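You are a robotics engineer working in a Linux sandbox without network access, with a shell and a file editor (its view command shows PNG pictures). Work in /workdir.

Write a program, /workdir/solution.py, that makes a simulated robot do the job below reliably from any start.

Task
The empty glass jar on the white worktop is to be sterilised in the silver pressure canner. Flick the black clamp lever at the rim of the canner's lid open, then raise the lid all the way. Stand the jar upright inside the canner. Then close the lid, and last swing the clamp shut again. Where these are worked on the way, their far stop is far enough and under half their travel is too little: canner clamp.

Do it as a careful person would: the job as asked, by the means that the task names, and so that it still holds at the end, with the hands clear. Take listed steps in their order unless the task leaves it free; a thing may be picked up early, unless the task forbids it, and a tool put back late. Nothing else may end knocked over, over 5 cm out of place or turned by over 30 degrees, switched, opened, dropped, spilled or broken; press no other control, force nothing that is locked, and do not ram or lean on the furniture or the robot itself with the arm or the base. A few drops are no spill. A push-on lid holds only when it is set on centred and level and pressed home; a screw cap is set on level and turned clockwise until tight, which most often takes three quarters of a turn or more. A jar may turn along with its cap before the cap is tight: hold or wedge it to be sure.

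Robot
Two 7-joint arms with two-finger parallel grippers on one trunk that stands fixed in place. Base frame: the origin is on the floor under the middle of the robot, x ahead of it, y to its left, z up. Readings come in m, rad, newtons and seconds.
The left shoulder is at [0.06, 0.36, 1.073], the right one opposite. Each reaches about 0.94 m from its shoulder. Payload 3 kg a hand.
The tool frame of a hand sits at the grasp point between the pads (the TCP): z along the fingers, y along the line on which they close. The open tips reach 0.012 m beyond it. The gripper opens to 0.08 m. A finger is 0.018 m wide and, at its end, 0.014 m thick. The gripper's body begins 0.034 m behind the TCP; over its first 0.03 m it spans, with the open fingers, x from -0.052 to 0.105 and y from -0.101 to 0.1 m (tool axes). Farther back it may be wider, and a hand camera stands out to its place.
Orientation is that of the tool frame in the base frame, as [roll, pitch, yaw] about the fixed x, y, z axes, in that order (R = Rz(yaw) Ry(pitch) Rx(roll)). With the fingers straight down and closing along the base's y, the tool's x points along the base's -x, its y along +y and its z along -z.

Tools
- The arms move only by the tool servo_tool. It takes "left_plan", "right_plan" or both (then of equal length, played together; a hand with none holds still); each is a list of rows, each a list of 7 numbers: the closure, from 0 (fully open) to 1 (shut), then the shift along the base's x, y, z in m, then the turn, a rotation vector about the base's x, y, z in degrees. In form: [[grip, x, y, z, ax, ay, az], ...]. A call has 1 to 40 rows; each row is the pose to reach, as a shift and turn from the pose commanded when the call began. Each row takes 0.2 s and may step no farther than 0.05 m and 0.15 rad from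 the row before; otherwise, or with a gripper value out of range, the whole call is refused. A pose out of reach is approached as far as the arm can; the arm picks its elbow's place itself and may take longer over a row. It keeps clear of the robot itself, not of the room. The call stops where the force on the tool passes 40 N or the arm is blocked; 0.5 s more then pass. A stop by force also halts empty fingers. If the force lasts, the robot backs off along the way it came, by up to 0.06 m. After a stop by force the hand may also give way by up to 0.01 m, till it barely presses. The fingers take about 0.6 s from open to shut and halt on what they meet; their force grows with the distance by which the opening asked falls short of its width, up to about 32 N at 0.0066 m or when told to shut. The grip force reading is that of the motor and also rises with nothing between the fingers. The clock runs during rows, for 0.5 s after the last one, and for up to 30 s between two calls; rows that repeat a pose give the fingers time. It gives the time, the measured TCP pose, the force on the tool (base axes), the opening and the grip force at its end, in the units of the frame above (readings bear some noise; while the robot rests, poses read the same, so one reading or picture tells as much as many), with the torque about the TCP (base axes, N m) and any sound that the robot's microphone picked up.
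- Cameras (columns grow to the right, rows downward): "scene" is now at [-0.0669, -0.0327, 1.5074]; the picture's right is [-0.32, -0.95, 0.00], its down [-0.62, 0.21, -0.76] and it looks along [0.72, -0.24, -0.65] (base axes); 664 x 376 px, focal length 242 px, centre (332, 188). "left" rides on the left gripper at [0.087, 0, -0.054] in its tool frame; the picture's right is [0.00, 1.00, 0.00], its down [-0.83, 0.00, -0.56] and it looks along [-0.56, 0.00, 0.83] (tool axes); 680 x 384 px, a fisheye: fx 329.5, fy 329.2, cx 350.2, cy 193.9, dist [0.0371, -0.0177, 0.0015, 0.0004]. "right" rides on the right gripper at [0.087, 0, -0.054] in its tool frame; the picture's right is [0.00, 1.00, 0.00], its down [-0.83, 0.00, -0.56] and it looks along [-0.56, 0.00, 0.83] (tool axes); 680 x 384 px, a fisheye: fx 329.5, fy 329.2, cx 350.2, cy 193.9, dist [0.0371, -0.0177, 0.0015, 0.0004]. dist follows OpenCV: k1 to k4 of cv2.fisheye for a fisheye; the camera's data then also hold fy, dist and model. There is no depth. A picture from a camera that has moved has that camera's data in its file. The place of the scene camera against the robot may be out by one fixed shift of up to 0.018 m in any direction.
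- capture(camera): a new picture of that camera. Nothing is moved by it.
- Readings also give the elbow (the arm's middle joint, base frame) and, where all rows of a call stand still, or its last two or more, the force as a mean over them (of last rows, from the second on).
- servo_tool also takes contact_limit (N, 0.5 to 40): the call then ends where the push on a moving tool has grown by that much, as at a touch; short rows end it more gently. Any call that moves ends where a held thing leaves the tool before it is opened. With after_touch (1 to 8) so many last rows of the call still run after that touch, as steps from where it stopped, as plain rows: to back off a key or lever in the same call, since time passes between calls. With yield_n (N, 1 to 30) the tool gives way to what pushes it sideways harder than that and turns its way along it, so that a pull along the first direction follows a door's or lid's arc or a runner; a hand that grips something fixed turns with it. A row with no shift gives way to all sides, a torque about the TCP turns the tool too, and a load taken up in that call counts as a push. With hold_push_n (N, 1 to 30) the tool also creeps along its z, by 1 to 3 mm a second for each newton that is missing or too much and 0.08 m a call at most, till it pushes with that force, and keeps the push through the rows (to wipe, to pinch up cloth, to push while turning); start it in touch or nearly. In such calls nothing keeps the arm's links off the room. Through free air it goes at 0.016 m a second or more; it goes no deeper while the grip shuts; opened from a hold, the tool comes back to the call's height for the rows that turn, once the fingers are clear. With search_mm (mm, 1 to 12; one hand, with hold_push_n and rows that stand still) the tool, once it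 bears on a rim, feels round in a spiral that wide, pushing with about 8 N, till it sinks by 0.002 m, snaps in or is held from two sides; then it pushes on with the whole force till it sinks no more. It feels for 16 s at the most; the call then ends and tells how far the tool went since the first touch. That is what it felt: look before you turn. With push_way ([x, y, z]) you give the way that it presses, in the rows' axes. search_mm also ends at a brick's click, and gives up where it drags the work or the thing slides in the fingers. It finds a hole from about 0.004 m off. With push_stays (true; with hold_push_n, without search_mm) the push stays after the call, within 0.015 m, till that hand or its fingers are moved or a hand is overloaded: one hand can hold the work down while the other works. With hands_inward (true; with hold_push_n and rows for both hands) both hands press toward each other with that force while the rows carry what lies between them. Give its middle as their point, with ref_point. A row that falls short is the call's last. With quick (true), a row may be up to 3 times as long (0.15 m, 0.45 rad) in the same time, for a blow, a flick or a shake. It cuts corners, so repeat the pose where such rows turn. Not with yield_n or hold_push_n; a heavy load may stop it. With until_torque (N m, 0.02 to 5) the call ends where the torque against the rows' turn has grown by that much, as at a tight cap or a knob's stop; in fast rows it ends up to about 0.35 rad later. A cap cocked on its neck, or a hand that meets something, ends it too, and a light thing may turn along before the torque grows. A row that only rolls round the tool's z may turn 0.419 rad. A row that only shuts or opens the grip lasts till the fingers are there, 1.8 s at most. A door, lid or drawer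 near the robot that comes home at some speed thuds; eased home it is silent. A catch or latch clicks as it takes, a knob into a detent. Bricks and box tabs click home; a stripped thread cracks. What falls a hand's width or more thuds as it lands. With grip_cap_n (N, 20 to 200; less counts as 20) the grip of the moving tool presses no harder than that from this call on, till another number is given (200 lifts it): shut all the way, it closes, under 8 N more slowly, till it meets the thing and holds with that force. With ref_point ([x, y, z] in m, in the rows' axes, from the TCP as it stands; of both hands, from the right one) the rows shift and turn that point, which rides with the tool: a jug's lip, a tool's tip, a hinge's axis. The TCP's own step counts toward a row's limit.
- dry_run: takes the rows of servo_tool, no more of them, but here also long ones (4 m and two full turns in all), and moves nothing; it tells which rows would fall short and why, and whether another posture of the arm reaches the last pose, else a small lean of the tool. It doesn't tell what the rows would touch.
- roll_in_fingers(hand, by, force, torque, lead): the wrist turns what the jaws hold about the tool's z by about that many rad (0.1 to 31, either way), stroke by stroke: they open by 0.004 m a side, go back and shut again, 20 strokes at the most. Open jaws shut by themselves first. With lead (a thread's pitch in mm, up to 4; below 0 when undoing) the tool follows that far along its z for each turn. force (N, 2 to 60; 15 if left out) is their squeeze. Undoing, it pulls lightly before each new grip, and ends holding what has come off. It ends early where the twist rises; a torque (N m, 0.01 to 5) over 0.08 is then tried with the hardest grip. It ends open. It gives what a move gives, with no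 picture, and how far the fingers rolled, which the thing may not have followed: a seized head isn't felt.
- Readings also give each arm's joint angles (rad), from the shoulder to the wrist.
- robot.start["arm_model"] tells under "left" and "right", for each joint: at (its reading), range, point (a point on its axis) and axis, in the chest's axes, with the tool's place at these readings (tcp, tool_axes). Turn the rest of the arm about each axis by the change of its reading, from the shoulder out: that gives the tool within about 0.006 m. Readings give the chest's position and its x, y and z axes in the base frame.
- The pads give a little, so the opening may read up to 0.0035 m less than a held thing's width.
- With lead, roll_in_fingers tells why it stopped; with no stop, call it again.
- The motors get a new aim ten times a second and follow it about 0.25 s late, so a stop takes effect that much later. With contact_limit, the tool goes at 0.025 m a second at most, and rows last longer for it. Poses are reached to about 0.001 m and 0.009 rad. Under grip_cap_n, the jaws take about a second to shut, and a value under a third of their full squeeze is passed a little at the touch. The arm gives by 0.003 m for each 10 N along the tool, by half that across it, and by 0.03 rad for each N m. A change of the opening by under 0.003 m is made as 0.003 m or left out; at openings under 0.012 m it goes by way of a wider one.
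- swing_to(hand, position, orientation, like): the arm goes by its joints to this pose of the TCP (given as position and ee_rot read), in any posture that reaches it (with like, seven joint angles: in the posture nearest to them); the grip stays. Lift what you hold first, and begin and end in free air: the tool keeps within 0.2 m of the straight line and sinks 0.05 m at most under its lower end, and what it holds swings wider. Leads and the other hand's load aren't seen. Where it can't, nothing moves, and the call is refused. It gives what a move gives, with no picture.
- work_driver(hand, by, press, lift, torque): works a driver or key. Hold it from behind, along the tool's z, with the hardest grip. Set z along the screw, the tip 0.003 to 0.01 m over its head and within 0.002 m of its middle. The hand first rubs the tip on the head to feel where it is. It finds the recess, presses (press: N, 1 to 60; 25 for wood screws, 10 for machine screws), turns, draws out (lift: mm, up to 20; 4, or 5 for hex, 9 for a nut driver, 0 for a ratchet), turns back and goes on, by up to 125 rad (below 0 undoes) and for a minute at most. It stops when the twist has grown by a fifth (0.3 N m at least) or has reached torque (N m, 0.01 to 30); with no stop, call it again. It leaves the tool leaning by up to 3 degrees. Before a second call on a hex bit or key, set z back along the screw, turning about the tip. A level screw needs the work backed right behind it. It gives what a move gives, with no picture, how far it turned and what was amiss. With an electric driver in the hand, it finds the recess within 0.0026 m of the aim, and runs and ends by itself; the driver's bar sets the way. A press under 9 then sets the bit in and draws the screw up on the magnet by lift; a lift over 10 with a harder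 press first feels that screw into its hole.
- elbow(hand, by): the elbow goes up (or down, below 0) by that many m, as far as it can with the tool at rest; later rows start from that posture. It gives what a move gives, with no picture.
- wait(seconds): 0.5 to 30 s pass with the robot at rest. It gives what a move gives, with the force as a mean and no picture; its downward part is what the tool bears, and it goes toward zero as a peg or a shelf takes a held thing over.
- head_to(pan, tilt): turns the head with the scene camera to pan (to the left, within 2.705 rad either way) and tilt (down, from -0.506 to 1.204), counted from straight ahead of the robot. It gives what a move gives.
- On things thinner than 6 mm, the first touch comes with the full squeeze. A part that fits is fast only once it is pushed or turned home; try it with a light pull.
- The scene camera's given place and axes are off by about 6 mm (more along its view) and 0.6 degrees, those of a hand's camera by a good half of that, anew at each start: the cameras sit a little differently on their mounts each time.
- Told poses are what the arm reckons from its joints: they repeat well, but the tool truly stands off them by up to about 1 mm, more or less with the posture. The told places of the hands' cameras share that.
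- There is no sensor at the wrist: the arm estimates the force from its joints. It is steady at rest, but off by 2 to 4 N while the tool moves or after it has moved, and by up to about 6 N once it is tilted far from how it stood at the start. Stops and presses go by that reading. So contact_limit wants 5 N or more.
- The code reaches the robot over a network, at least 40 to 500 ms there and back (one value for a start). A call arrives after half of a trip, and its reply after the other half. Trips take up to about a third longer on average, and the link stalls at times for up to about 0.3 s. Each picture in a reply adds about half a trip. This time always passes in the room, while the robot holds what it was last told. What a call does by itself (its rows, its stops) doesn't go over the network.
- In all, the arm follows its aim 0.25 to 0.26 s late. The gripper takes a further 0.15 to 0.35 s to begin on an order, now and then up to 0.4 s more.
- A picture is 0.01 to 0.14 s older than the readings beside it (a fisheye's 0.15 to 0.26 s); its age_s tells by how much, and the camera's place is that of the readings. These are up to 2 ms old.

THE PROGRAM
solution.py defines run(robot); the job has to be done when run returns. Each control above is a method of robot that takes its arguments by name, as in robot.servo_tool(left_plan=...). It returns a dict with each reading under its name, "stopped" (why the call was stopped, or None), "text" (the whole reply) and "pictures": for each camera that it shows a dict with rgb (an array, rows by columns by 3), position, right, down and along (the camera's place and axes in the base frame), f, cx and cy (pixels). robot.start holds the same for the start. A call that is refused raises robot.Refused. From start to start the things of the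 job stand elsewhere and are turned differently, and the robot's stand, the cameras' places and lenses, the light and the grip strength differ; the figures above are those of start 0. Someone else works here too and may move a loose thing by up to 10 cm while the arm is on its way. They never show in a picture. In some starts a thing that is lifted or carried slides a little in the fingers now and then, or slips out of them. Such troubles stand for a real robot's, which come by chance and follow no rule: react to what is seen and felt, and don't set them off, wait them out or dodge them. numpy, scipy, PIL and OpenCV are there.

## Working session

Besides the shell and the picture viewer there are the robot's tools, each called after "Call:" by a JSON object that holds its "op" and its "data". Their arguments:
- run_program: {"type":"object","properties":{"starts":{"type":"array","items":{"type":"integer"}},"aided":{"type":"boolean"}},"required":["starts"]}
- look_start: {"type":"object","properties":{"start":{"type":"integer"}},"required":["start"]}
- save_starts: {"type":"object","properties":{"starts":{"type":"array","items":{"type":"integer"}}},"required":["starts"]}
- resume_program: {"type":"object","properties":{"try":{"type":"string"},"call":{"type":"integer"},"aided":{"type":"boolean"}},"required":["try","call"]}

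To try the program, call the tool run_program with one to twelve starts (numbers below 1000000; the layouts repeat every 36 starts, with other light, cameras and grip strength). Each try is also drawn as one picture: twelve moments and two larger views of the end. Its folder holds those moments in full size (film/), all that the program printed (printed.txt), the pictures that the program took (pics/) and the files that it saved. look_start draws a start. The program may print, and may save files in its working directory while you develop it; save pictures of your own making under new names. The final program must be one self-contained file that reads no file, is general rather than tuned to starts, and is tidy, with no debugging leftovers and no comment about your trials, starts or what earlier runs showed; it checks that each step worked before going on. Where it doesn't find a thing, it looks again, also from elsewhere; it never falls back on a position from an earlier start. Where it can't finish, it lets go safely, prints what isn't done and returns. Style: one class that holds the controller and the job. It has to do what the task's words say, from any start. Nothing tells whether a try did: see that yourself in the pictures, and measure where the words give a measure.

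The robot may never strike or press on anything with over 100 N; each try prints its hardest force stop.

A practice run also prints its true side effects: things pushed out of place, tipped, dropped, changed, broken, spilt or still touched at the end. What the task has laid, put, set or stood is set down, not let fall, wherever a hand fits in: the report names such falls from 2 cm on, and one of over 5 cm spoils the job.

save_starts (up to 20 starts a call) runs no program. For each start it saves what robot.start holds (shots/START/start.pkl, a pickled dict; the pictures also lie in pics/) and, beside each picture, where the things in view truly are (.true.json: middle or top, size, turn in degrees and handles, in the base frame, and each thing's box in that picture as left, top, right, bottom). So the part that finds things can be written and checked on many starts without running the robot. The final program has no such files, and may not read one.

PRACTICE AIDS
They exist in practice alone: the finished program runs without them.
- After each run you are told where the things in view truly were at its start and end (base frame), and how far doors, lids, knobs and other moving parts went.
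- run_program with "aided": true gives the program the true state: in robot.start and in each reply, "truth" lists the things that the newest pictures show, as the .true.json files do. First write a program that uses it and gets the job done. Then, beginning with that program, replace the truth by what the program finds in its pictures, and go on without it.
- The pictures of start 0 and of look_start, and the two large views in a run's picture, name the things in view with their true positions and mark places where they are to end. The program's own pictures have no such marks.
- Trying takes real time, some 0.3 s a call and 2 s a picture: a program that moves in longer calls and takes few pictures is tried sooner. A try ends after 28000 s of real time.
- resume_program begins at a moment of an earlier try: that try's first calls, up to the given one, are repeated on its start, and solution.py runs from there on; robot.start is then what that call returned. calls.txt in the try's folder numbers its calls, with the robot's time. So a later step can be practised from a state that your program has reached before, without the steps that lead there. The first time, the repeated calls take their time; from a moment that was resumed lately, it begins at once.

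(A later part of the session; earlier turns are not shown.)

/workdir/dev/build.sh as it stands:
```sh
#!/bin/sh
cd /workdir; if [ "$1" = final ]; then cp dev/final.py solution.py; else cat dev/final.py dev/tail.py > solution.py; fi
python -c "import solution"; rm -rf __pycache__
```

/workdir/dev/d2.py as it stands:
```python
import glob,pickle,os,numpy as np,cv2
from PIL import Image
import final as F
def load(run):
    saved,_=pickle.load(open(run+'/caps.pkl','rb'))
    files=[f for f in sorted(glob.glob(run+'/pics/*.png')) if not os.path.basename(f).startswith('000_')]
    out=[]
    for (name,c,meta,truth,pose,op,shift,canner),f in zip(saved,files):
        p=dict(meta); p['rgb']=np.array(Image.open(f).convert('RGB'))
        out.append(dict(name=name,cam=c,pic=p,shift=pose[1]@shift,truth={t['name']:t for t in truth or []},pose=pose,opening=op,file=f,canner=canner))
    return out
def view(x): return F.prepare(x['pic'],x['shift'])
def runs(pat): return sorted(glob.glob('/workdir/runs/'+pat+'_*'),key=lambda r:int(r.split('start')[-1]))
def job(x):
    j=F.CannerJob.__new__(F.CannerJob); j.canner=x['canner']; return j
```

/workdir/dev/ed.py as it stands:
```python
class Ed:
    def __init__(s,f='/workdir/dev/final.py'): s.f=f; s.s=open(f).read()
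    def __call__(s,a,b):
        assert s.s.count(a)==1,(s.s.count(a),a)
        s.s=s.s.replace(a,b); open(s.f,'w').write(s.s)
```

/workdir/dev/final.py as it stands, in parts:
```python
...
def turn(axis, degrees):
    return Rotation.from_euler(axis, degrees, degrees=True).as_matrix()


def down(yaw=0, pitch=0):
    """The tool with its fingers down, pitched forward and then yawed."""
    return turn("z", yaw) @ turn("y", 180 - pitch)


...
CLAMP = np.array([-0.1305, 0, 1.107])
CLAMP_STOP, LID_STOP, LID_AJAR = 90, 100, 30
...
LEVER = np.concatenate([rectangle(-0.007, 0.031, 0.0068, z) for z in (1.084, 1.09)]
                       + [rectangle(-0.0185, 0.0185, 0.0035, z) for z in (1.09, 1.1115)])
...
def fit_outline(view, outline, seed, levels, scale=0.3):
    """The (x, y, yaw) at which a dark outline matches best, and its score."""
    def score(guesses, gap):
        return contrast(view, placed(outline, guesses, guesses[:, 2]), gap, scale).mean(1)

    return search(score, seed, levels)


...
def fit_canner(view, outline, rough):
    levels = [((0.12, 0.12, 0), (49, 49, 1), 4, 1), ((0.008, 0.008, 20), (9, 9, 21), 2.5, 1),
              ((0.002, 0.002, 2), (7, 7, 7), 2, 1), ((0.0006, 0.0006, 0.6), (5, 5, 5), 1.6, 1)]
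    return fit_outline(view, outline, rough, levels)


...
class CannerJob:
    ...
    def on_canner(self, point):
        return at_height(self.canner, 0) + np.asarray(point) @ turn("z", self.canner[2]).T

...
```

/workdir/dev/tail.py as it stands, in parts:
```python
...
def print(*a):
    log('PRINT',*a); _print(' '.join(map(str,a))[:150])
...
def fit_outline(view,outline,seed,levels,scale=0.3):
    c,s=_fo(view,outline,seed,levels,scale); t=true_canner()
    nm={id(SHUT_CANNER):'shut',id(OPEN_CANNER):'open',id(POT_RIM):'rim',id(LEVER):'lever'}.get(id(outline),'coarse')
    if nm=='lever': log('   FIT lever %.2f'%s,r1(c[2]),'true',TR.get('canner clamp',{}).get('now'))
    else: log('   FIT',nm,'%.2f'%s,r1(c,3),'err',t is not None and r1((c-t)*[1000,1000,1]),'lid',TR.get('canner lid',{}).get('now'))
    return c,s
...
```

Call:
{"op": "run_program", "data": {"starts": [0,5,7,15,18,23,24,27,29,34], "aided": true}}

```text
start 0: the program ran to its end; ended at 225 s after 96 calls; force stops 0; side effects: none; picture: runs/024_start0/film.png
truly, at the start (base frame, m): canner clamp middle [0.473, 0.04, 1.094], turned to 0.0 degrees (shut 0.0, open 90.0); canner lid middle [0.6, 0.04, 1.08], turned to -0.0 degrees (shut 0.0, open 100.0); cream jar middle [0.519, -0.175, 0.959], turned -78.0 degrees
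truly, at the end (base frame, m): canner clamp middle [0.476, 0.03, 1.094], turned to 0.0 degrees (shut 0.0, open 90.0); canner lid middle [0.602, 0.036, 1.08], turned to -0.0 degrees (shut 0.0, open 100.0)
truly, parts that move: canner clamp turns from 0 (shut) to 90 (open) degrees: 0 at the start, 0 to 90 on the way, 0 at the end; canner lid turns from 0 (shut) to 100 (open) degrees: -0 at the start, -0 to 100 on the way, -0 at the end; canner vent turns from 0 (shut) to 50 (open) degrees: -0 at the start, -0 to -0 on the way, 0 at the end; kitchen scale tare button slides from 0 (shut) to 2 (open) mm: -0 at the start, -0 to -0 on the way, -0 at the end; baking right drawer slides from 0 (shut) to 345 (open) mm: 0 at the start, 0 to 0 on the way, 0 at the end; baking left drawer slides from 0 (shut) to 345 (open) mm: 0 at the start, 0 to 0 on the way, 0 at the end
Done: the jar stands in the clamped canner

start 5: the program ran to its end; ended at 232 s after 98 calls; force stops 0; side effects: none; picture: runs/024_start5/film.png
truly, at the start (base frame, m): canner clamp middle [0.473, 0.055, 1.094], turned to 0.0 degrees (shut 0.0, open 90.0); canner lid middle [0.6, 0.055, 1.08], turned to -0.0 degrees (shut 0.0, open 100.0); cream jar middle [0.547, -0.215, 0.959], turned 24.0 degrees; canner vent middle [0.595, -0.005, 1.1], turned to -0.0 degrees (shut 0.0, open 50.0); allspice tin middle [0.859, -0.113, 1.391], turned -81.0 degrees; baking dresser right door middle [0.789, -0.304, 1.631], turned to 0.0 degrees (shut 0.0, open 105.0); nutmeg tin middle [0.856, -0.037, 1.391], turned -98.0 degrees
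truly, at the end (base frame, m): canner clamp middle [0.474, 0.052, 1.094], turned to -0.0 degrees (shut 0.0, open 90.0); canner lid middle [0.602, 0.055, 1.08], turned to -0.0 degrees (shut 0.0, open 100.0)
truly, parts that move: canner clamp turns from 0 (shut) to 90 (open) degrees: 0 at the start, 0 to 86.9 on the way, -0 at the end; canner lid turns from 0 (shut) to 100 (open) degrees: -0 at the start, -0 to 100 on the way, -0 at the end; canner vent turns from 0 (shut) to 50 (open) degrees: -0 at the start, -0 to -0 on the way, 0 at the end; baking dresser right door turns from 0 (shut) to 105 (open) degrees: 0 at the start, 0 to 0 on the way, 0 at the end; kitchen scale tare button slides from 0 (shut) to 2 (open) mm: -0 at the start, -0 to -0 on the way, -0 at the end; baking left drawer slides from 0 (shut) to 345 (open) mm: 0 at the start, 0 to 0 on the way, 0 at the end; baking right drawer slides from 0 (shut) to 345 (open) mm: 0 at the start, 0 to 0 on the way, 0 at the end; baking dresser left door turns from 0 (shut) to 105 (open) degrees: 0 at the start, 0 to 0 on the way, 0 at the end
Done: the jar stands in the clamped canner

start 7: the program ran to its end; ended at 261 s after 97 calls; force stops 0; side effects: none; picture: runs/024_start7/film.png
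truly, at the start (base frame, m): canner clamp middle [0.473, 0.066, 1.094], turned to 0.0 degrees (shut 0.0, open 90.0); canner lid middle [0.6, 0.066, 1.08], turned to -0.0 degrees (shut 0.0, open 100.0); cream jar middle [0.683, -0.217, 0.959], turned 38.0 degrees; canner vent middle [0.595, 0.006, 1.1], turned to -0.0 degrees (shut 0.0, open 50.0); cinnamon tin middle [0.859, 0.18, 1.391], turned -85.0 degrees; ginger tin middle [0.858, 0.106, 1.391], turned -76.0 degrees; baking dresser left door middle [0.789, 0.054, 1.631], turned to 0.0 degrees (shut 0.0, open 105.0); cloves tin middle [0.856, 0.032, 1.391], turned -102.0 degrees
truly, at the end (base frame, m): canner clamp middle [0.472, 0.063, 1.094], turned to -0.0 degrees (shut 0.0, open 90.0); canner lid middle [0.599, 0.065, 1.08], turned to -0.0 degrees (shut 0.0, open 100.0)
truly, parts that move: canner clamp turns from 0 (shut) to 90 (open) degrees: 0 at the start, 0 to 90 on the way, -0 at the end; canner lid turns from 0 (shut) to 100 (open) degrees: -0 at the start, -0 to 100 on the way, -0 at the end; canner vent turns from 0 (shut) to 50 (open) degrees: -0 at the start, -0 to 0.1 on the way, 0 at the end; baking dresser left door turns from 0 (shut) to 105 (open) degrees: 0 at the start, 0 to 0 on the way, 0 at the end; kitchen scale tare button slides from 0 (shut) to 2 (open) mm: -0 at the start, -0 to -0 on the way, -0 at the end; baking left drawer slides from 0 (shut) to 345 (open) mm: 0 at the start, 0 to 0 on the way, 0 at the end; baking right drawer slides from 0 (shut) to 345 (open) mm: 0 at the start, 0 to 0 on the way, 0 at the end
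Done: the jar stands in the clamped canner

start 15: the program ran to its end; ended at 230 s after 96 calls; force stops 0; side effects: none; picture: runs/024_start15/film.png
truly, at the start (base frame, m): canner clamp middle [0.423, 0.049, 1.094], turned to 0.0 degrees (shut 0.0, open 90.0); canner lid middle [0.55, 0.049, 1.08], turned to -0.0 degrees (shut 0.0, open 100.0); cream jar middle [0.504, -0.178, 0.959], turned 174.0 degrees; canner vent middle [0.545, -0.011, 1.1], turned to -0.0 degrees (shut 0.0, open 50.0); baking dresser right door middle [0.739, -0.254, 1.631], turned to 0.0 degrees (shut 0.0, open 105.0); baking dresser left door middle [0.739, 0.104, 1.631], turned to 0.0 degrees (shut 0.0, open 105.0)
truly, at the end (base frame, m): canner clamp middle [0.422, 0.048, 1.094], turned to 0.0 degrees (shut 0.0, open 90.0); canner lid middle [0.549, 0.049, 1.08], turned to -0.0 degrees (shut 0.0, open 100.0); kitchen scale tare button middle [0.464, -0.385, 0.919], slid to -0.0 (shut 0.0, open 0.002)
truly, parts that move: canner clamp turns from 0 (shut) to 90 (open) degrees: 0 at the start, 0 to 90 on the way, 0 at the end; canner lid turns from 0 (shut) to 100 (open) degrees: -0 at the start, -0 to 100 on the way, -0 at the end; canner vent turns from 0 (shut) to 50 (open) degrees: -0 at the start, -0 to 0.1 on the way, 0 at the end; baking dresser right door turns from 0 (shut) to 105 (open) degrees: 0 at the start, 0 to 0 on the way, 0 at the end; baking dresser left door turns from 0 (shut) to 105 (open) degrees: 0 at the start, 0 to 0 on the way, 0 at the end; kitchen scale tare button slides from 0 (shut) to 2 (open) mm: -0 at the start, -0 to -0 on the way, -0 at the end; baking right drawer slides from 0 (shut) to 345 (open) mm: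 0 at the start, 0 to 0 on the way, 0 at the end; baking left drawer slides from 0 (shut) to 345 (open) mm: 0 at the start, 0 to 0 on the way, 0 at the end
Done: the jar stands in the clamped canner

start 18: the program ran to its end; ended at 267 s after 107 calls; force stops 0; side effects: none; picture: runs/024_start18/film.png
truly, at the start (base frame, m): canner clamp middle [0.473, 0.056, 1.094], turned to 0.0 degrees (shut 0.0, open 90.0); canner lid middle [0.6, 0.056, 1.08], turned to -0.0 degrees (shut 0.0, open 100.0); cream jar middle [0.597, -0.178, 0.959], turned 5.0 degrees; canner vent middle [0.595, -0.004, 1.1], turned to -0.0 degrees (shut 0.0, open 50.0); ginger tin middle [0.858, 0.156, 1.391], turned -76.0 degrees; baking dresser left door middle [0.789, 0.104, 1.631], turned to 0.0 degrees (shut 0.0, open 105.0); cinnamon tin middle [0.858, 0.23, 1.391], turned -85.0 degrees; cloves tin middle [0.856, 0.082, 1.391], turned -102.0 degrees; nutmeg tin middle [0.856, 0.013, 1.391], turned -98.0 degrees
truly, at the end (base frame, m): canner clamp middle [0.475, 0.05, 1.094], turned to 0.0 degrees (shut 0.0, open 90.0); canner lid middle [0.602, 0.054, 1.08], turned to -0.0 degrees (shut 0.0, open 100.0)
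truly, parts that move: canner clamp turns from 0 (shut) to 90 (open) degrees: 0 at the start, 0 to 90 on the way, 0 at the end; canner lid turns from 0 (shut) to 100 (open) degrees: -0 at the start, -0 to 100 on the way, -0 at the end; canner vent turns from 0 (shut) to 50 (open) degrees: -0 at the start, -0 to -0 on the way, 0 at the end; baking dresser left door turns from 0 (shut) to 105 (open) degrees: 0 at the start, 0 to 0 on the way, 0 at the end; baking right drawer slides from 0 (shut) to 345 (open) mm: 0 at the start, 0 to 0 on the way, 0 at the end; kitchen scale tare button slides from 0 (shut) to 2 (open) mm: -0 at the start, -0 to -0 on the way, -0 at the end; baking left drawer slides from 0 (shut) to 345 (open) mm: 0 at the start, 0 to 0 on the way, 0 at the end
Could not stand the jar in the canner yet: the jar is no longer where it was seen
Done: the jar stands in the clamped canner

start 23: the program ran to its end; ended at 274 s after 96 calls; force stops 0; side effects: none; picture: runs/024_start23/film.png
truly, at the start (base frame, m): canner clamp middle [0.473, 0.048, 1.094], turned to 0.0 degrees (shut 0.0, open 90.0); canner lid middle [0.6, 0.048, 1.08], turned to -0.0 degrees (shut 0.0, open 100.0); cream jar middle [0.585, -0.162, 0.959], turned -89.0 degrees
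truly, at the end (base frame, m): canner clamp middle [0.471, 0.047, 1.094], turned to 0.0 degrees (shut 0.0, open 90.0); canner lid middle [0.599, 0.047, 1.08], turned to -0.0 degrees (shut 0.0, open 100.0)
truly, parts that move: canner clamp turns from 0 (shut) to 90 (open) degrees: 0 at the start, 0 to 90 on the way, 0 at the end; canner lid turns from 0 (shut) to 100 (open) degrees: -0 at the start, -0 to 100 on the way, -0 at the end; canner vent turns from 0 (shut) to 50 (open) degrees: -0 at the start, -0 to -0 on the way, 0 at the end; baking right drawer slides from 0 (shut) to 345 (open) mm: 0 at the start, 0 to 0 on the way, 0 at the end; kitchen scale tare button slides from 0 (shut) to 2 (open) mm: -0 at the start, -0 to -0 on the way, -0 at the end; baking left drawer slides from 0 (shut) to 345 (open) mm: 0 at the start, 0 to 0 on the way, 0 at the end
Done: the jar stands in the clamped canner

start 24: the program ran to its end; ended at 260 s after 96 calls; force stops 0; side effects: none; picture: runs/024_start24/film.png
truly, at the start (base frame, m): canner clamp middle [0.473, 0.134, 1.094], turned to 0.0 degrees (shut 0.0, open 90.0); canner lid middle [0.6, 0.134, 1.08], turned to -0.0 degrees (shut 0.0, open 100.0); cream jar middle [0.526, -0.126, 0.959], turned -126.0 degrees; canner vent middle [0.595, 0.074, 1.1], turned to -0.0 degrees (shut 0.0, open 50.0); nutmeg tin middle [0.856, -0.087, 1.391], turned -98.0 degrees; cloves tin middle [0.856, -0.018, 1.391], turned -102.0 degrees; baking dresser left door middle [0.789, 0.004, 1.631], turned to 0.0 degrees (shut 0.0, open 105.0)
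truly, at the end (base frame, m): canner clamp middle [0.474, 0.131, 1.094], turned to 0.0 degrees (shut 0.0, open 90.0); canner lid middle [0.601, 0.134, 1.08], turned to -0.0 degrees (shut 0.0, open 100.0)
truly, parts that move: canner clamp turns from 0 (shut) to 90 (open) degrees: 0 at the start, 0 to 90 on the way, 0 at the end; canner lid turns from 0 (shut) to 100 (open) degrees: -0 at the start, -0 to 100 on the way, -0 at the end; canner vent turns from 0 (shut) to 50 (open) degrees: -0 at the start, -0 to 0.1 on the way, 0 at the end; baking dresser left door turns from 0 (shut) to 105 (open) degrees: 0 at the start, 0 to 0 on the way, 0 at the end; baking left drawer slides from 0 (shut) to 345 (open) mm: 0 at the start, 0 to 0 on the way, 0 at the end; kitchen scale tare button slides from 0 (shut) to 2 (open) mm: -0 at the start, -0 to -0 on the way, -0 at the end; baking right drawer slides from 0 (shut) to 345 (open) mm: 0 at the start, 0 to 0 on the way, 0 at the end
Done: the jar stands in the clamped canner

start 27: the program ran to its end; ended at 230 s after 98 calls; force stops 0; side effects: none; picture: runs/024_start27/film.png
truly, at the start (base frame, m): canner clamp middle [0.473, 0.11, 1.094], turned to 0.0 degrees (shut 0.0, open 90.0); canner lid middle [0.6, 0.11, 1.08], turned to -0.0 degrees (shut 0.0, open 100.0); cream jar middle [0.616, -0.156, 0.959], turned 77.0 degrees
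truly, at the end (base frame, m): canner clamp middle [0.474, 0.108, 1.094], turned to 1.1 degrees (shut 0.0, open 90.0); canner lid middle [0.601, 0.11, 1.08], turned to -0.0 degrees (shut 0.0, open 100.0)
truly, parts that move: canner clamp turns from 0 (shut) to 90 (open) degrees: 0 at the start, 0 to 90 on the way, 1.1 at the end; canner lid turns from 0 (shut) to 100 (open) degrees: -0 at the start, -0 to 100 on the way, -0 at the end; canner vent turns from 0 (shut) to 50 (open) degrees: -0 at the start, -0 to -0 on the way, 0 at the end; kitchen scale tare button slides from 0 (shut) to 2 (open) mm: -0 at the start, -0 to -0 on the way, -0 at the end; baking left drawer slides from 0 (shut) to 345 (open) mm: 0 at the start, 0 to 0 on the way, 0 at the end; baking right drawer slides from 0 (shut) to 345 (open) mm: 0 at the start, 0 to 0 on the way, 0 at the end; baking dresser left door turns from 0 (shut) to 105 (open) degrees: 0 at the start, 0 to 0 on the way, 0 at the end
Done: the jar stands in the clamped canner

start 29: the program ran to its end; ended at 226 s after 98 calls; force stops 0; side effects: none; picture: runs/024_start29/film.png
truly, at the start (base frame, m): canner clamp middle [0.423, 0.204, 1.094], turned to 0.0 degrees (shut 0.0, open 90.0); canner lid middle [0.55, 0.204, 1.08], turned to -0.0 degrees (shut 0.0, open 100.0); cream jar middle [0.479, -0.147, 0.959], turned -94.0 degrees; canner vent middle [0.545, 0.144, 1.1], turned to -0.0 degrees (shut 0.0, open 50.0); cinnamon tin middle [0.809, 0.23, 1.391], turned -85.0 degrees; baking dresser left door middle [0.739, 0.104, 1.631], turned to 0.0 degrees (shut 0.0, open 105.0); ginger tin middle [0.808, 0.156, 1.391], turned -76.0 degrees
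truly, at the end (base frame, m): canner clamp middle [0.429, 0.19, 1.094], turned to -0.0 degrees (shut 0.0, open 90.0); canner lid middle [0.556, 0.197, 1.08], turned to -0.0 degrees (shut 0.0, open 100.0); kitchen scale tare button middle [0.464, -0.385, 0.919], slid to -0.0 (shut 0.0, open 0.002); canner vent middle [0.554, 0.137, 1.1], turned to 0.0 degrees (shut 0.0, open 50.0)
truly, parts that move: canner clamp turns from 0 (shut) to 90 (open) degrees: 0 at the start, 0 to 88.2 on the way, -0 at the end; canner lid turns from 0 (shut) to 100 (open) degrees: -0 at the start, -0 to 100 on the way, -0 at the end; canner vent turns from 0 (shut) to 50 (open) degrees: -0 at the start, -0 to -0 on the way, 0 at the end; baking dresser left door turns from 0 (shut) to 105 (open) degrees: 0 at the start, 0 to 0 on the way, 0 at the end; kitchen scale tare button slides from 0 (shut) to 2 (open) mm: -0 at the start, -0 to -0 on the way, -0 at the end; baking left drawer slides from 0 (shut) to 345 (open) mm: 0 at the start, 0 to 0 on the way, 0 at the end; baking right drawer slides from 0 (shut) to 345 (open) mm: 0 at the start, 0 to 0 on the way, 0 at the end
Done: the jar stands in the clamped canner

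start 34: the program ran to its end; ended at 265 s after 96 calls; force stops 0; side effects: none; picture: runs/024_start34/film.png
truly, at the start (base frame, m): canner clamp middle [0.523, 0.097, 1.094], turned to 0.0 degrees (shut 0.0, open 90.0); canner lid middle [0.65, 0.097, 1.08], turned to -0.0 degrees (shut 0.0, open 100.0); cream jar middle [0.568, -0.128, 0.959], turned -27.0 degrees
truly, at the end (base frame, m): canner clamp middle [0.529, 0.082, 1.094], turned to -0.0 degrees (shut 0.0, open 90.0); canner lid middle [0.655, 0.091, 1.08], turned to -0.0 degrees (shut 0.0, open 100.0)
truly, parts that move: canner clamp turns from 0 (shut) to 90 (open) degrees: 0 at the start, 0 to 90 on the way, -0 at the end; canner lid turns from 0 (shut) to 100 (open) degrees: -0 at the start, -0 to 100 on the way, -0 at the end; canner vent turns from 0 (shut) to 50 (open) degrees: -0 at the start, -0 to 0.1 on the way, 0 at the end; kitchen scale tare button slides from 0 (shut) to 2 (open) mm: -0 at the start, -0 to -0 on the way, -0 at the end; baking right drawer slides from 0 (shut) to 345 (open) mm: 0 at the start, 0 to 0 on the way, 0 at the end; baking left drawer slides from 0 (shut) to 345 (open) mm: 0 at the start, 0 to 0 on the way, 0 at the end
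Done: the jar stands in the clamped canner
```

```bash
cd /workdir/dev; python summ.py 024; for s in 5 29 34 27; do echo == $s; grep "swing_clamp\|FIT lever" ../runs/024_start$s/log.txt | sed 's/ q \[.*\]//' | cut -c1-140; done
```

```text
start0 fit>0.57 other<0.40 e2.5 lever 0/0 90/90 92/90 3/0 | jar m0.28 f0.76/1 s0.71/1 s0.53/4 m0.74/2 | rim 0.70/0 | lid 99.5/100 99/100 | set 0.996 0.996 | F6 lower_by_knob<close_lid
start5 fit>0.55 other<0.39 e2.1 lever -2/0 87/87 88/87 0/-0 | jar m0.28 f0.82/1 s0.69/2 s0.60/1 m0.71/5 | rim 0.68/3 | lid 99/100 99/100 | set 0.996 0.996 | F11 lower_by_knob<close_lid
    ~  lower_by_knob<close_lid 187.1 l [0.55, 0.053, 1.105] err [-1.1, -0.9, 4.9] 0.4 F [-4.4, -4.0, 9.0] op 0.0334 25.2  
    ~  grip<withdraw 188.9 l [0.55, 0.053, 1.105] err [-1.1, -0.9, 4.9] 0.4 F [-0.2, -0.3, 2.8] op 0.0635 0.0  
start7 fit>0.65 other<0.41 e1.3 lever -3/0 87/90 88/90 3/-0 | jar m0.29 f0.72/4 s0.73/2 s0.70/2 m0.74/3 | rim 0.71/3 | lid 100/100 99.5/100 | set 0.996 0.996 | F8 open_lid
start15 fit>0.61 other<0.38 e2.2 lever -3/0 87/90 88/90 -4/0 | jar m0.30 f0.78/1 s0.75/0 s0.51/1 m0.71/4 | rim 0.70/0 | lid 100/100 100/100 | set 0.997 0.997 | F9 open_lid
start18 fit>0.55 other<0.37 e3.2 lever 3/0 92/90 92/90 2/0 | jar m0.29 f0.80/1 s0.18/8 m0.29 f0.77/2 s0.70/1 s0.53/2 m0.71/0 | rim 0.70/1 | lid 99/100 99/100 | set 0.997 0.997 | F8 open_lid
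       PRINT Could not stand the jar in the canner yet: the jar is no longer where it was seen
    ~  grip<withdraw 65.6 l [0.594, 0.054, 1.192] err [2.4, -0.3, 3.2] 0.1 F [-0.5, 0.9, -0.7] op 0.0634 0.0  
start23 fit>0.60 other<0.37 e1.8 lever -1/0 88/90 88/90 -3/0 | jar m0.29 f0.77/0 s0.66/1 s0.54/2 m0.76/3 | rim 0.68/1 | lid 100/100 100/100 | set 0.996 0.996 | F9 open_lid
start24 fit>0.53 other<0.37 e3.0 lever -2/0 90/90 92/90 -0/0 | jar m0.29 f0.85/1 s0.63/1 s0.53/2 m0.75/2 | rim 0.63/2 | lid 99.5/100 99.5/100 | set 0.998 0.998 | F6 open_lid
    ~  grip<withdraw 214.1 l [0.552, 0.134, 1.105] err [1.8, 2.7, -0.2] 0.0 F [-1.9, 0.4, 1.5] op 0.0634 0.1  
start27 fit>0.54 other<0.36 e2.9 lever -1/0 90/90 92/90 1/1 | jar m0.27 f0.83/2 s0.67/1 s0.54/1 m0.73/0 | rim 0.68/2 | lid 99/100 99/100 | set 0.996 0.996 | F9 lower_by_knob<close_lid
    ~  withdraw<lower_by_knob 188.8 l [0.553, 0.11, 1.219] err [2.0, 2.7, -1.2] 0.6 F [0.3, -1.5, -0.1] op 0.0636 0.0  
    ~  park<swing 192.4 l [0.333, 0.442, 1.33] err [2.7, 1.8, -0.5] 0.3 F [-0.9, -0.2, -0.1] op 0.0636 0.2  
    ~  measure_canner 202.2 l [0.5, 0.11, 1.219] err [2.5, 1.9, -0.7] 0.4 F [-0.8, -1.4, -0.1] op 0.0796 0.1  
start29 fit>0.54 other<0.41 e3.4 lever 4/0 90/88 93/88 2/-0 | jar m0.29 f0.83/3 s0.64/1 s0.51/0 m0.72/1 | rim 0.58/2 | lid 99.5/100 99/100 | set 0.995 0.995 | F8 swing_clamp
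start34 fit>0.57 other<0.42 e4.0 lever 0/0 91/90 94/90 5/-0 | jar m0.28 f0.78/2 s0.68/2 s0.52/1 m0.67/0 | rim 0.59/2 | lid 97.5/100 98/100 | set 0.996 0.996 | F9 lower_by_knob<close_lid
    ~  lower_by_knob<close_lid 215.8 l [0.603, 0.088, 1.105] err [-1.8, 0.3, 4.3] 0.6 F [-4.2, -0.7, 6.1] op 0.0336 41.3  
    ~  grip<withdraw 218.0 l [0.603, 0.088, 1.105] err [-1.8, 0.3, 4.2] 0.4 F [0.9, -1.1, 0.6] op 0.0635 0.1  
== 5
   FIT lever 0.21 -2.3 true 0.0
swing_clamp 11.8 l [0.478, 0.056, 1.162] err [-0.7, 0.2, -0.5] 0.5 F [1.1, 0.3, 4.6] op 0.0399 0.1  
swing_clamp 13.8 l [0.471, 0.056, 1.142] err [-0.1, 0.1, -0.2] 0.3 F [2.0, 0.2, 4.3] op 0.0399 0.0  
reach_in<swing_clamp 15.8 l [0.471, 0.056, 1.107] err [-0.6, -0.4, 0.0] 0.2 F [-0.2, -0.9, 2.2] op 0.0399 0.0  
grip<swing_clamp 17.4 l [0.471, 0.056, 1.107] err [-0.6, -0.4, 0.1] 0.7 F [-0.8, -0.6, 1.3] op 0.0084 25.2  
swing_clamp 22.0 l [0.47, 0.056, 1.107] err [-1.9, -0.9, 0.2] 1.0 F [-5.8, -0.8, 4.0] op 0.0137 24.7  
swing_clamp 23.0 l [0.47, 0.055, 1.107] err [-1.8, -1.8, 0.2] 0.9 F [-5.5, -2.4, 2.2] op 0.0141 25.6  
withdraw<swing_clamp 26.8 l [0.472, 0.057, 1.22] err [0.4, 0.2, 0.3] 0.1 F [1.3, 0.6, 1.6] op 0.0441 0.1  
   FIT lever 0.21 87.4 true 86.9
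   FIT lever 0.24 88.5 true 86.9
swing_clamp 207.1 l [0.472, 0.051, 1.142] err [0.0, -0.3, 0.4] 0.2 F [-0.2, -1.1, 2.0] op 0.0399 0.0  
reach_in<swing_clamp 209.0 l [0.471, 0.052, 1.107] err [-0.7, 0.3, -0.2] 0.1 F [0.2, -0.8, 3.9] op 0.0399 0.0  
grip<swing_clamp 210.6 l [0.47, 0.051, 1.107] err [-1.3, 0.1, 0.0] 0.1 F [-3.2, 0.3, 3.6] op 0.008 25.2  
swing_clamp 215.3 l [0.471, 0.052, 1.107] err [-0.5, 0.8, 0.1] 1.0 F [-1.0, -1.1, 0.9] op 0.0133 25.0  
swing_clamp 216.2 l [0.471, 0.052, 1.107] err [-0.5, 0.7, 0.1] 1.0 F [0.8, -3.4, 2.2] op 0.0133 25.2  
withdraw<swing_clamp 219.8 l [0.471, 0.052, 1.22] err [-0.3, 0.8, 0.0] 0.1 F [-2.4, -1.3, 1.6] op 0.0433 0.1  
   FIT lever 0.25 0.2 true -0.0
== 29
   FIT lever 0.18 4.0 true 0.0
swing_clamp 12.3 l [0.428, 0.202, 1.16] err [0.3, -0.4, -0.3] 0.4 F [1.1, 1.5, 0.2] op 0.04 0.0  
swing_clamp 14.1 l [0.422, 0.202, 1.142] err [0.3, 0.1, -0.5] 0.6 F [-0.4, 0.1, 1.5] op 0.04 0.1  
reach_in<swing_clamp 16.1 l [0.422, 0.202, 1.107] err [0.2, -0.2, -0.1] 0.3 F [0.4, 1.5, -0.5] op 0.04 0.2  
grip<swing_clamp 17.5 l [0.422, 0.202, 1.107] err [0.2, 0.2, -0.1] 1.2 F [0.8, 0.6, -0.7] op 0.0084 31.6  
swing_clamp 22.0 l [0.421, 0.2, 1.106] err [-0.9, -1.5, -0.5] 1.3 F [-6.6, -4.3, 0.2] op 0.0112 32.2  
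swing_clamp 23.0 l [0.421, 0.2, 1.106] err [-1.0, -1.7, -0.6] 1.5 F [-6.6, -2.6, 0.0] op 0.0114 31.9  
withdraw<swing_clamp 26.8 l [0.422, 0.202, 1.219] err [0.3, -0.0, -0.7] 0.4 F [1.9, -1.2, 0.1] op 0.0411 0.0  
   FIT lever 0.28 90.3 true 88.0
   FIT lever 0.25 92.7 true 88.0
swing_clamp 202.0 l [0.425, 0.188, 1.142] err [0.5, -0.3, -0.1] 0.1 F [1.1, 0.9, 1.3] op 0.0396 0.1  
reach_in<swing_clamp 203.9 l [0.425, 0.189, 1.107] err [0.1, 0.1, 0.4] 0.2 F [0.3, 0.5, 0.4] op 0.0396 0.1  
grip<swing_clamp 205.3 l [0.423, 0.188, 1.107] err [-1.4, -0.2, 0.2] 0.2 F [-4.4, 0.3, 0.8] op 0.0079 31.5  
swing_clamp 209.9 l [0.424, 0.19, 1.107] err [-0.3, 1.6, 0.1] 1.3 F [-4.2, 6.2, 0.8] op 0.011 31.5  
swing_clamp 210.9 l [0.424, 0.19, 1.107] err [-0.4, 2.0, 0.2] 1.3 F [-2.7, 7.7, -0.4] op 0.0112 32.1  
withdraw<swing_clamp 214.6 l [0.425, 0.188, 1.22] err [0.3, -0.2, -0.2] 0.2 F [0.7, -0.3, -1.0] op 0.0409 0.1  
   FIT lever 0.26 2.3 true -0.0
== 34
   FIT lever 0.24 0.4 true 0.0
swing_clamp 13.4 l [0.528, 0.097, 1.16] err [-0.4, 0.4, -0.3] 0.3 F [1.0, -0.9, -0.1] op 0.04 0.1  
swing_clamp 15.6 l [0.522, 0.097, 1.141] err [-0.1, -0.5, -0.6] 0.2 F [1.2, -1.5, 1.7] op 0.04 0.1  
reach_in<swing_clamp 17.9 l [0.522, 0.097, 1.107] err [-0.0, -0.2, -0.1] 0.1 F [0.6, 0.2, 1.1] op 0.04 0.1  
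grip<swing_clamp 19.6 l [0.522, 0.097, 1.107] err [-0.1, -0.1, -0.2] 0.1 F [0.7, -0.1, 0.9] op 0.0078 41.2  
swing_clamp 24.5 l [0.52, 0.095, 1.107] err [-1.7, -2.2, -0.3] 1.2 F [-6.6, -3.4, -0.7] op 0.0078 41.3  
withdraw<swing_clamp 29.0 l [0.522, 0.097, 1.22] err [0.7, 0.0, -0.2] 0.0 F [-0.4, -0.6, 0.9] op 0.038 0.1  
   FIT lever 0.28 91.1 true 90.0
   FIT lever 0.25 94.1 true 90.0
swing_clamp 238.3 l [0.525, 0.081, 1.142] err [-0.5, 0.7, -0.3] 0.2 F [0.4, -1.0, 0.4] op 0.04 0.1  
reach_in<swing_clamp 240.6 l [0.526, 0.08, 1.107] err [0.2, 0.1, 0.1] 0.3 F [-0.3, -0.2, 1.0] op 0.04 0.1  
grip<swing_clamp 242.3 l [0.524, 0.08, 1.107] err [-1.8, -0.6, -0.2] 0.5 F [-5.0, -0.3, 1.0] op 0.0078 41.0  
swing_clamp 247.2 l [0.524, 0.082, 1.107] err [-1.6, 1.9, 0.0] 1.7 F [-6.4, 3.1, 0.7] op 0.0081 41.3  
withdraw<swing_clamp 251.6 l [0.526, 0.081, 1.22] err [0.1, 0.7, -0.5] 0.1 F [0.5, -2.0, 0.2] op 0.038 0.0  
   FIT lever 0.24 4.8 true -0.0
== 27
   FIT lever 0.24 -1.0 true 0.0
swing_clamp 12.2 l [0.478, 0.109, 1.16] err [-0.1, -0.4, 0.0] 0.2 F [-0.8, -0.1, 0.9] op 0.04 0.0  
swing_clamp 14.0 l [0.471, 0.11, 1.142] err [-0.1, 0.0, 0.1] 0.1 F [0.6, -0.9, 0.0] op 0.04 0.0  
reach_in<swing_clamp 16.0 l [0.471, 0.109, 1.107] err [-0.1, -0.4, -0.2] 0.3 F [-0.6, -0.5, -0.3] op 0.04 0.0  
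grip<swing_clamp 17.4 l [0.471, 0.109, 1.107] err [-0.2, -0.4, 0.1] 0.6 F [-0.8, 0.0, 0.1] op 0.008 30.4  
swing_clamp 21.9 l [0.47, 0.108, 1.107] err [-1.8, -1.9, 0.0] 0.7 F [-5.5, -3.0, -1.7] op 0.009 30.1  
swing_clamp 22.7 l [0.47, 0.108, 1.107] err [-1.9, -1.9, 0.0] 0.8 F [-6.2, -3.3, -0.1] op 0.0092 30.1  
withdraw<swing_clamp 26.5 l [0.471, 0.11, 1.22] err [-0.4, 0.0, -0.3] 0.5 F [-0.9, -0.5, 0.3] op 0.039 0.1  
   FIT lever 0.28 90.3 true 90.0
   FIT lever 0.27 91.7 true 90.0
swing_clamp 206.0 l [0.471, 0.107, 1.143] err [-0.6, 0.8, 0.6] 0.4 F [-0.1, -0.1, -0.6] op 0.0396 0.0  
reach_in<swing_clamp 208.0 l [0.471, 0.107, 1.107] err [-0.8, 0.7, 0.3] 0.4 F [-1.0, -1.2, 0.9] op 0.0396 0.0  
grip<swing_clamp 209.6 l [0.47, 0.106, 1.107] err [-1.5, 0.3, 0.4] 0.4 F [-4.5, -1.0, 0.1] op 0.008 30.2  
swing_clamp 214.2 l [0.471, 0.106, 1.107] err [-0.2, 0.3, 0.4] 1.2 F [-0.5, -0.9, 0.9] op 0.0086 29.8  
withdraw<swing_clamp 217.7 l [0.471, 0.107, 1.22] err [-0.6, 0.6, -0.1] 0.4 F [-0.1, -1.2, 0.5] op 0.0386 0.0  
   FIT lever 0.25 1.0 true 1.1
```

```bash
cd /workdir/dev; cat > t_mv.py <<'E'
from d2 import *
import sys
for pat in sys.argv[1:]:
  for r in runs(pat):
    saved,_=pickle.load(open(r+'/caps.pkl','rb')); o=[];t0=None
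    for name,c,meta,truth,*_ in saved:
        l=[t for t in truth or [] if t['name']=='canner lid']
        if not l or not name.startswith(('measure','lid_angle')): continue
        l=l[0]; yaw=np.degrees(np.arctan2(-l['axis'][0],l['axis'][1])); t=np.r_[(np.array(l['pivot'])-F.turn('z',yaw)@F.HINGE)[:2],yaw]
        if t0 is not None:
            d=(t-t0)*[1000,1000,1]
            if abs(d[:2]).max()>2.5 or abs(d[2])>1.5: o.append(f"{name[:7]}@{l['now']:.0f}:{d.round(0).astype(int).tolist()}")
        t0=t
    if o: print(r.split('/')[-1],*o)
E
python t_mv.py 011 012 013 024; grep -n "lead_by\|pinch\|take_knob\|lower_by\|take_edge" ../runs/024_start34/log.txt | sed 's/ q \[.*\]//' | cut -c1-170 | tail -14
```

```text
011_start28 lid_ang@100:[-1, -3, 2]
013_start35 measure@-0:[-2, 1, -2]
024_start18 measure@-0:[1, -2, 2]
024_start29 measure@-0:[1, -2, 2] measure@-0:[4, -3, -1]
024_start34 measure@-0:[1, -1, 2] lid_ang@100:[0, -5, 3] measure@-0:[3, 0, -1]
39:lead_by_edge<open_lid 84.9 r [0.803, 0.009, 1.249] err [0.3, 0.3, 0.2] 0.1 F [0.5, 1.3, -0.4] op 0.0316 0.0  
82:take_edge<close_lid 180.6 r [0.803, -0.021, 1.249] err [0.2, -0.1, -0.6] 0.3 F [1.6, 1.8, -0.6] op 0.0499 0.1  
83:reach_in<take_edge 182.9 r [0.815, 0.012, 1.247] err [-0.0, -0.1, -0.8] 0.2 F [1.6, 1.9, -1.2] op 0.0499 0.0  
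84:grip<lead_by_edge 184.4 r [0.814, 0.012, 1.247] err [-0.3, 0.1, -0.6] 0.2 F [1.6, 1.0, -1.3] op 0.0319 0.1  
85:lead_by_edge<pass_to_knob 189.3 r [0.654, -0.002, 1.187] err [0.5, -0.1, -0.2] 0.5 F [-0.4, 0.3, -3.2] op 0.0322 1.3  
86:lead_by_edge<pass_to_knob 190.8 r [0.638, -0.003, 1.165] err [0.5, -0.0, -0.1] 0.2 F [0.4, 1.4, -4.1] op 0.0322 1.3  
87:grip<pinch_edge 193.2 r [0.638, -0.003, 1.165] err [0.1, -0.0, -0.1] 0.3 F [1.0, 0.2, -0.9] op 0.0136 17.4  
88:take_knob<pass_to_knob 197.7 l [0.643, 0.092, 1.235] err [-0.8, 1.6, 1.6] 0.5 F [0.0, -0.1, 0.0] op 0.06 0.0  
89:reach_in<take_knob 201.2 l [0.643, 0.092, 1.189] err [-1.0, 1.1, 0.5] 0.5 F [0.5, -1.3, 0.5] op 0.06 0.2  
90:grip<take_knob 203.4 l [0.643, 0.092, 1.189] err [-1.0, 1.0, 0.5] 0.2 F [0.6, 1.0, 0.4] op 0.0336 41.4  
92:withdraw<lower_by_knob 209.2 r [0.42, -0.32, 1.28] err [-0.1, 0.5, -0.4] 0.4 F [0.7, 0.1, -1.5] op 0.0435 0.0  
93:lower_by_knob<close_lid 212.9 l [0.606, 0.088, 1.119] err [-2.4, 0.4, 1.6] 0.6 F [-8.7, 3.0, 2.1] op 0.0336 40.7  
94:lower_by_knob<close_lid 215.8 l [0.603, 0.088, 1.105] err [-1.8, 0.3, 4.3] 0.6 F [-4.2, -0.7, 6.1] op 0.0336 41.3  
96:withdraw<lower_by_knob 220.2 l [0.604, 0.089, 1.221] err [-1.0, 1.1, 0.6] 0.1 F [-0.6, -1.1, -0.7] op 0.0635 0.1  
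```

```bash
cd /workdir/dev; cat > t_lev.py <<'E'
from d2 import *
from multiprocessing import Pool
def one(r):
    out=[]
    for x in load(r):
        if not x['name'].startswith('measure'): continue
        l=x['truth'].get('canner lid'); k=x['truth'].get('canner clamp')
        if not l or not k or l['now']>50: continue
        v=view(x); j=job(x); j.canner,_=F.fit_canner(v,F.SHUT_CANNER,x['canner'])
        seed=(*j.on_canner(F.CLAMP)[:2],j.canner[2]+45); row=[k['now']]
        for levels,sc in (([((0,0,65),(1,1,131),2.5,1)],1.5),
                       ([((0,0,65),(1,1,66),2.5,1),((0.004,0.004,10),(9,9,11),2.5,1),((0.001,0.001,2),(5,5,9),2,1)],1.5),
                       ([((0,0,65),(1,1,66),2.5,1),((0.004,0.004,10),(9,9,11),2,1),((0.001,0.001,2),(5,5,9),1.5,1)],1.5),
                       ([((0,0,65),(1,1,66),2.5,1),((0.004,0.004,10),(9,9,11),2,1),((0.001,0.001,2),(5,5,9),1.5,1)],0.7),
                       ([((0,0,65),(1,1,66),2.5,1),((0.003,0.003,8),(13,13,17),2,1)],1.5)):
            c,s=F.fit_outline(v,F.LEVER,seed,levels,sc); row.append(c[2]-j.canner[2]-k['now'])
        out.append(row)
    return out
if __name__=='__main__':
    with Pool(2) as p: R=np.array(sum(p.map(one,runs('011')+runs('012')+runs('013')+runs('024')),[]),float)
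    for S in (R[R[:,0]<45],R[R[:,0]>45]): print(len(S),'mean',S[:,1:].mean(0).round(1),'sd',S[:,1:].std(0).round(1),'max',abs(S[:,1:]).max(0).round(1))
E
time python t_lev.py
```

```text
78 mean [-0.4 -0.2 -0.1 -0.1 -0.2] sd [1.3 0.6 0.6 0.6 0.7] max [3.  1.5 1.5 1.5 2. ]
76 mean [-1.4 -1.2 -1.1 -1.2 -1.1] sd [1.  0.9 0.8 1.  1. ] max [4.  3.5 2.5 3.5 3. ]
real	0m34.850s
user	1m1.432s
sys	0m4.292s
```

```bash
cd /workdir/dev; cat > e7.py <<'E'
from ed import Ed
rep=Ed()
rep('''            seed = (*self.on_canner(CLAMP)[:2], self.canner[2] + CLAMP_STOP / 2)
            lever, _ = fit_outline(view, LEVER, seed, [((0, 0, 65), (1, 1, 131), 2.5, 1)], 1.5)
            self.clamp_angle = lever[2] - self.canner[2]
''','''            seed = (*self.on_canner(CLAMP)[:2], self.canner[2] + CLAMP_STOP / 2)
            self.clamp_angle = fit_lever(view, seed)[2] - self.canner[2]
''')
rep('''def fit_jar(view, places, in_pot=False):''','''def fit_lever(view, rough):
    levels = [((0, 0, 65), (1, 1, 66), 2.5, 1), ((0.004, 0.004, 10), (9, 9, 11), 2, 1),
              ((0.001, 0.001, 2), (5, 5, 9), 1.5, 1)]
    return fit_outline(view, LEVER, rough, levels, scale=1.5)[0]


def fit_jar(view, places, in_pot=False):''')
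rep("4 if self.clamp_angle > 5 else 5","4 if self.clamp_angle > 4 else 5")
rep('''        way = np.sign(goal - self.clamp_angle)
''','''        way = np.sign(goal - self.clamp_angle)
        beyond = goal + 5 * way
''')
rep("np.linspace(self.clamp_angle, goal + 3 * way, 21)","np.linspace(self.clamp_angle, beyond, 21)")
rep("down(square + goal + (3 + lag) * way)","down(square + beyond + lag * way)")
E
python e7.py; sed -i "s/r1(c\[2\]),'true'/r1(c[2]-(t[2] if t is not None else 0)),'true'/" tail.py; ./build.sh
```

```text
(no output)
```

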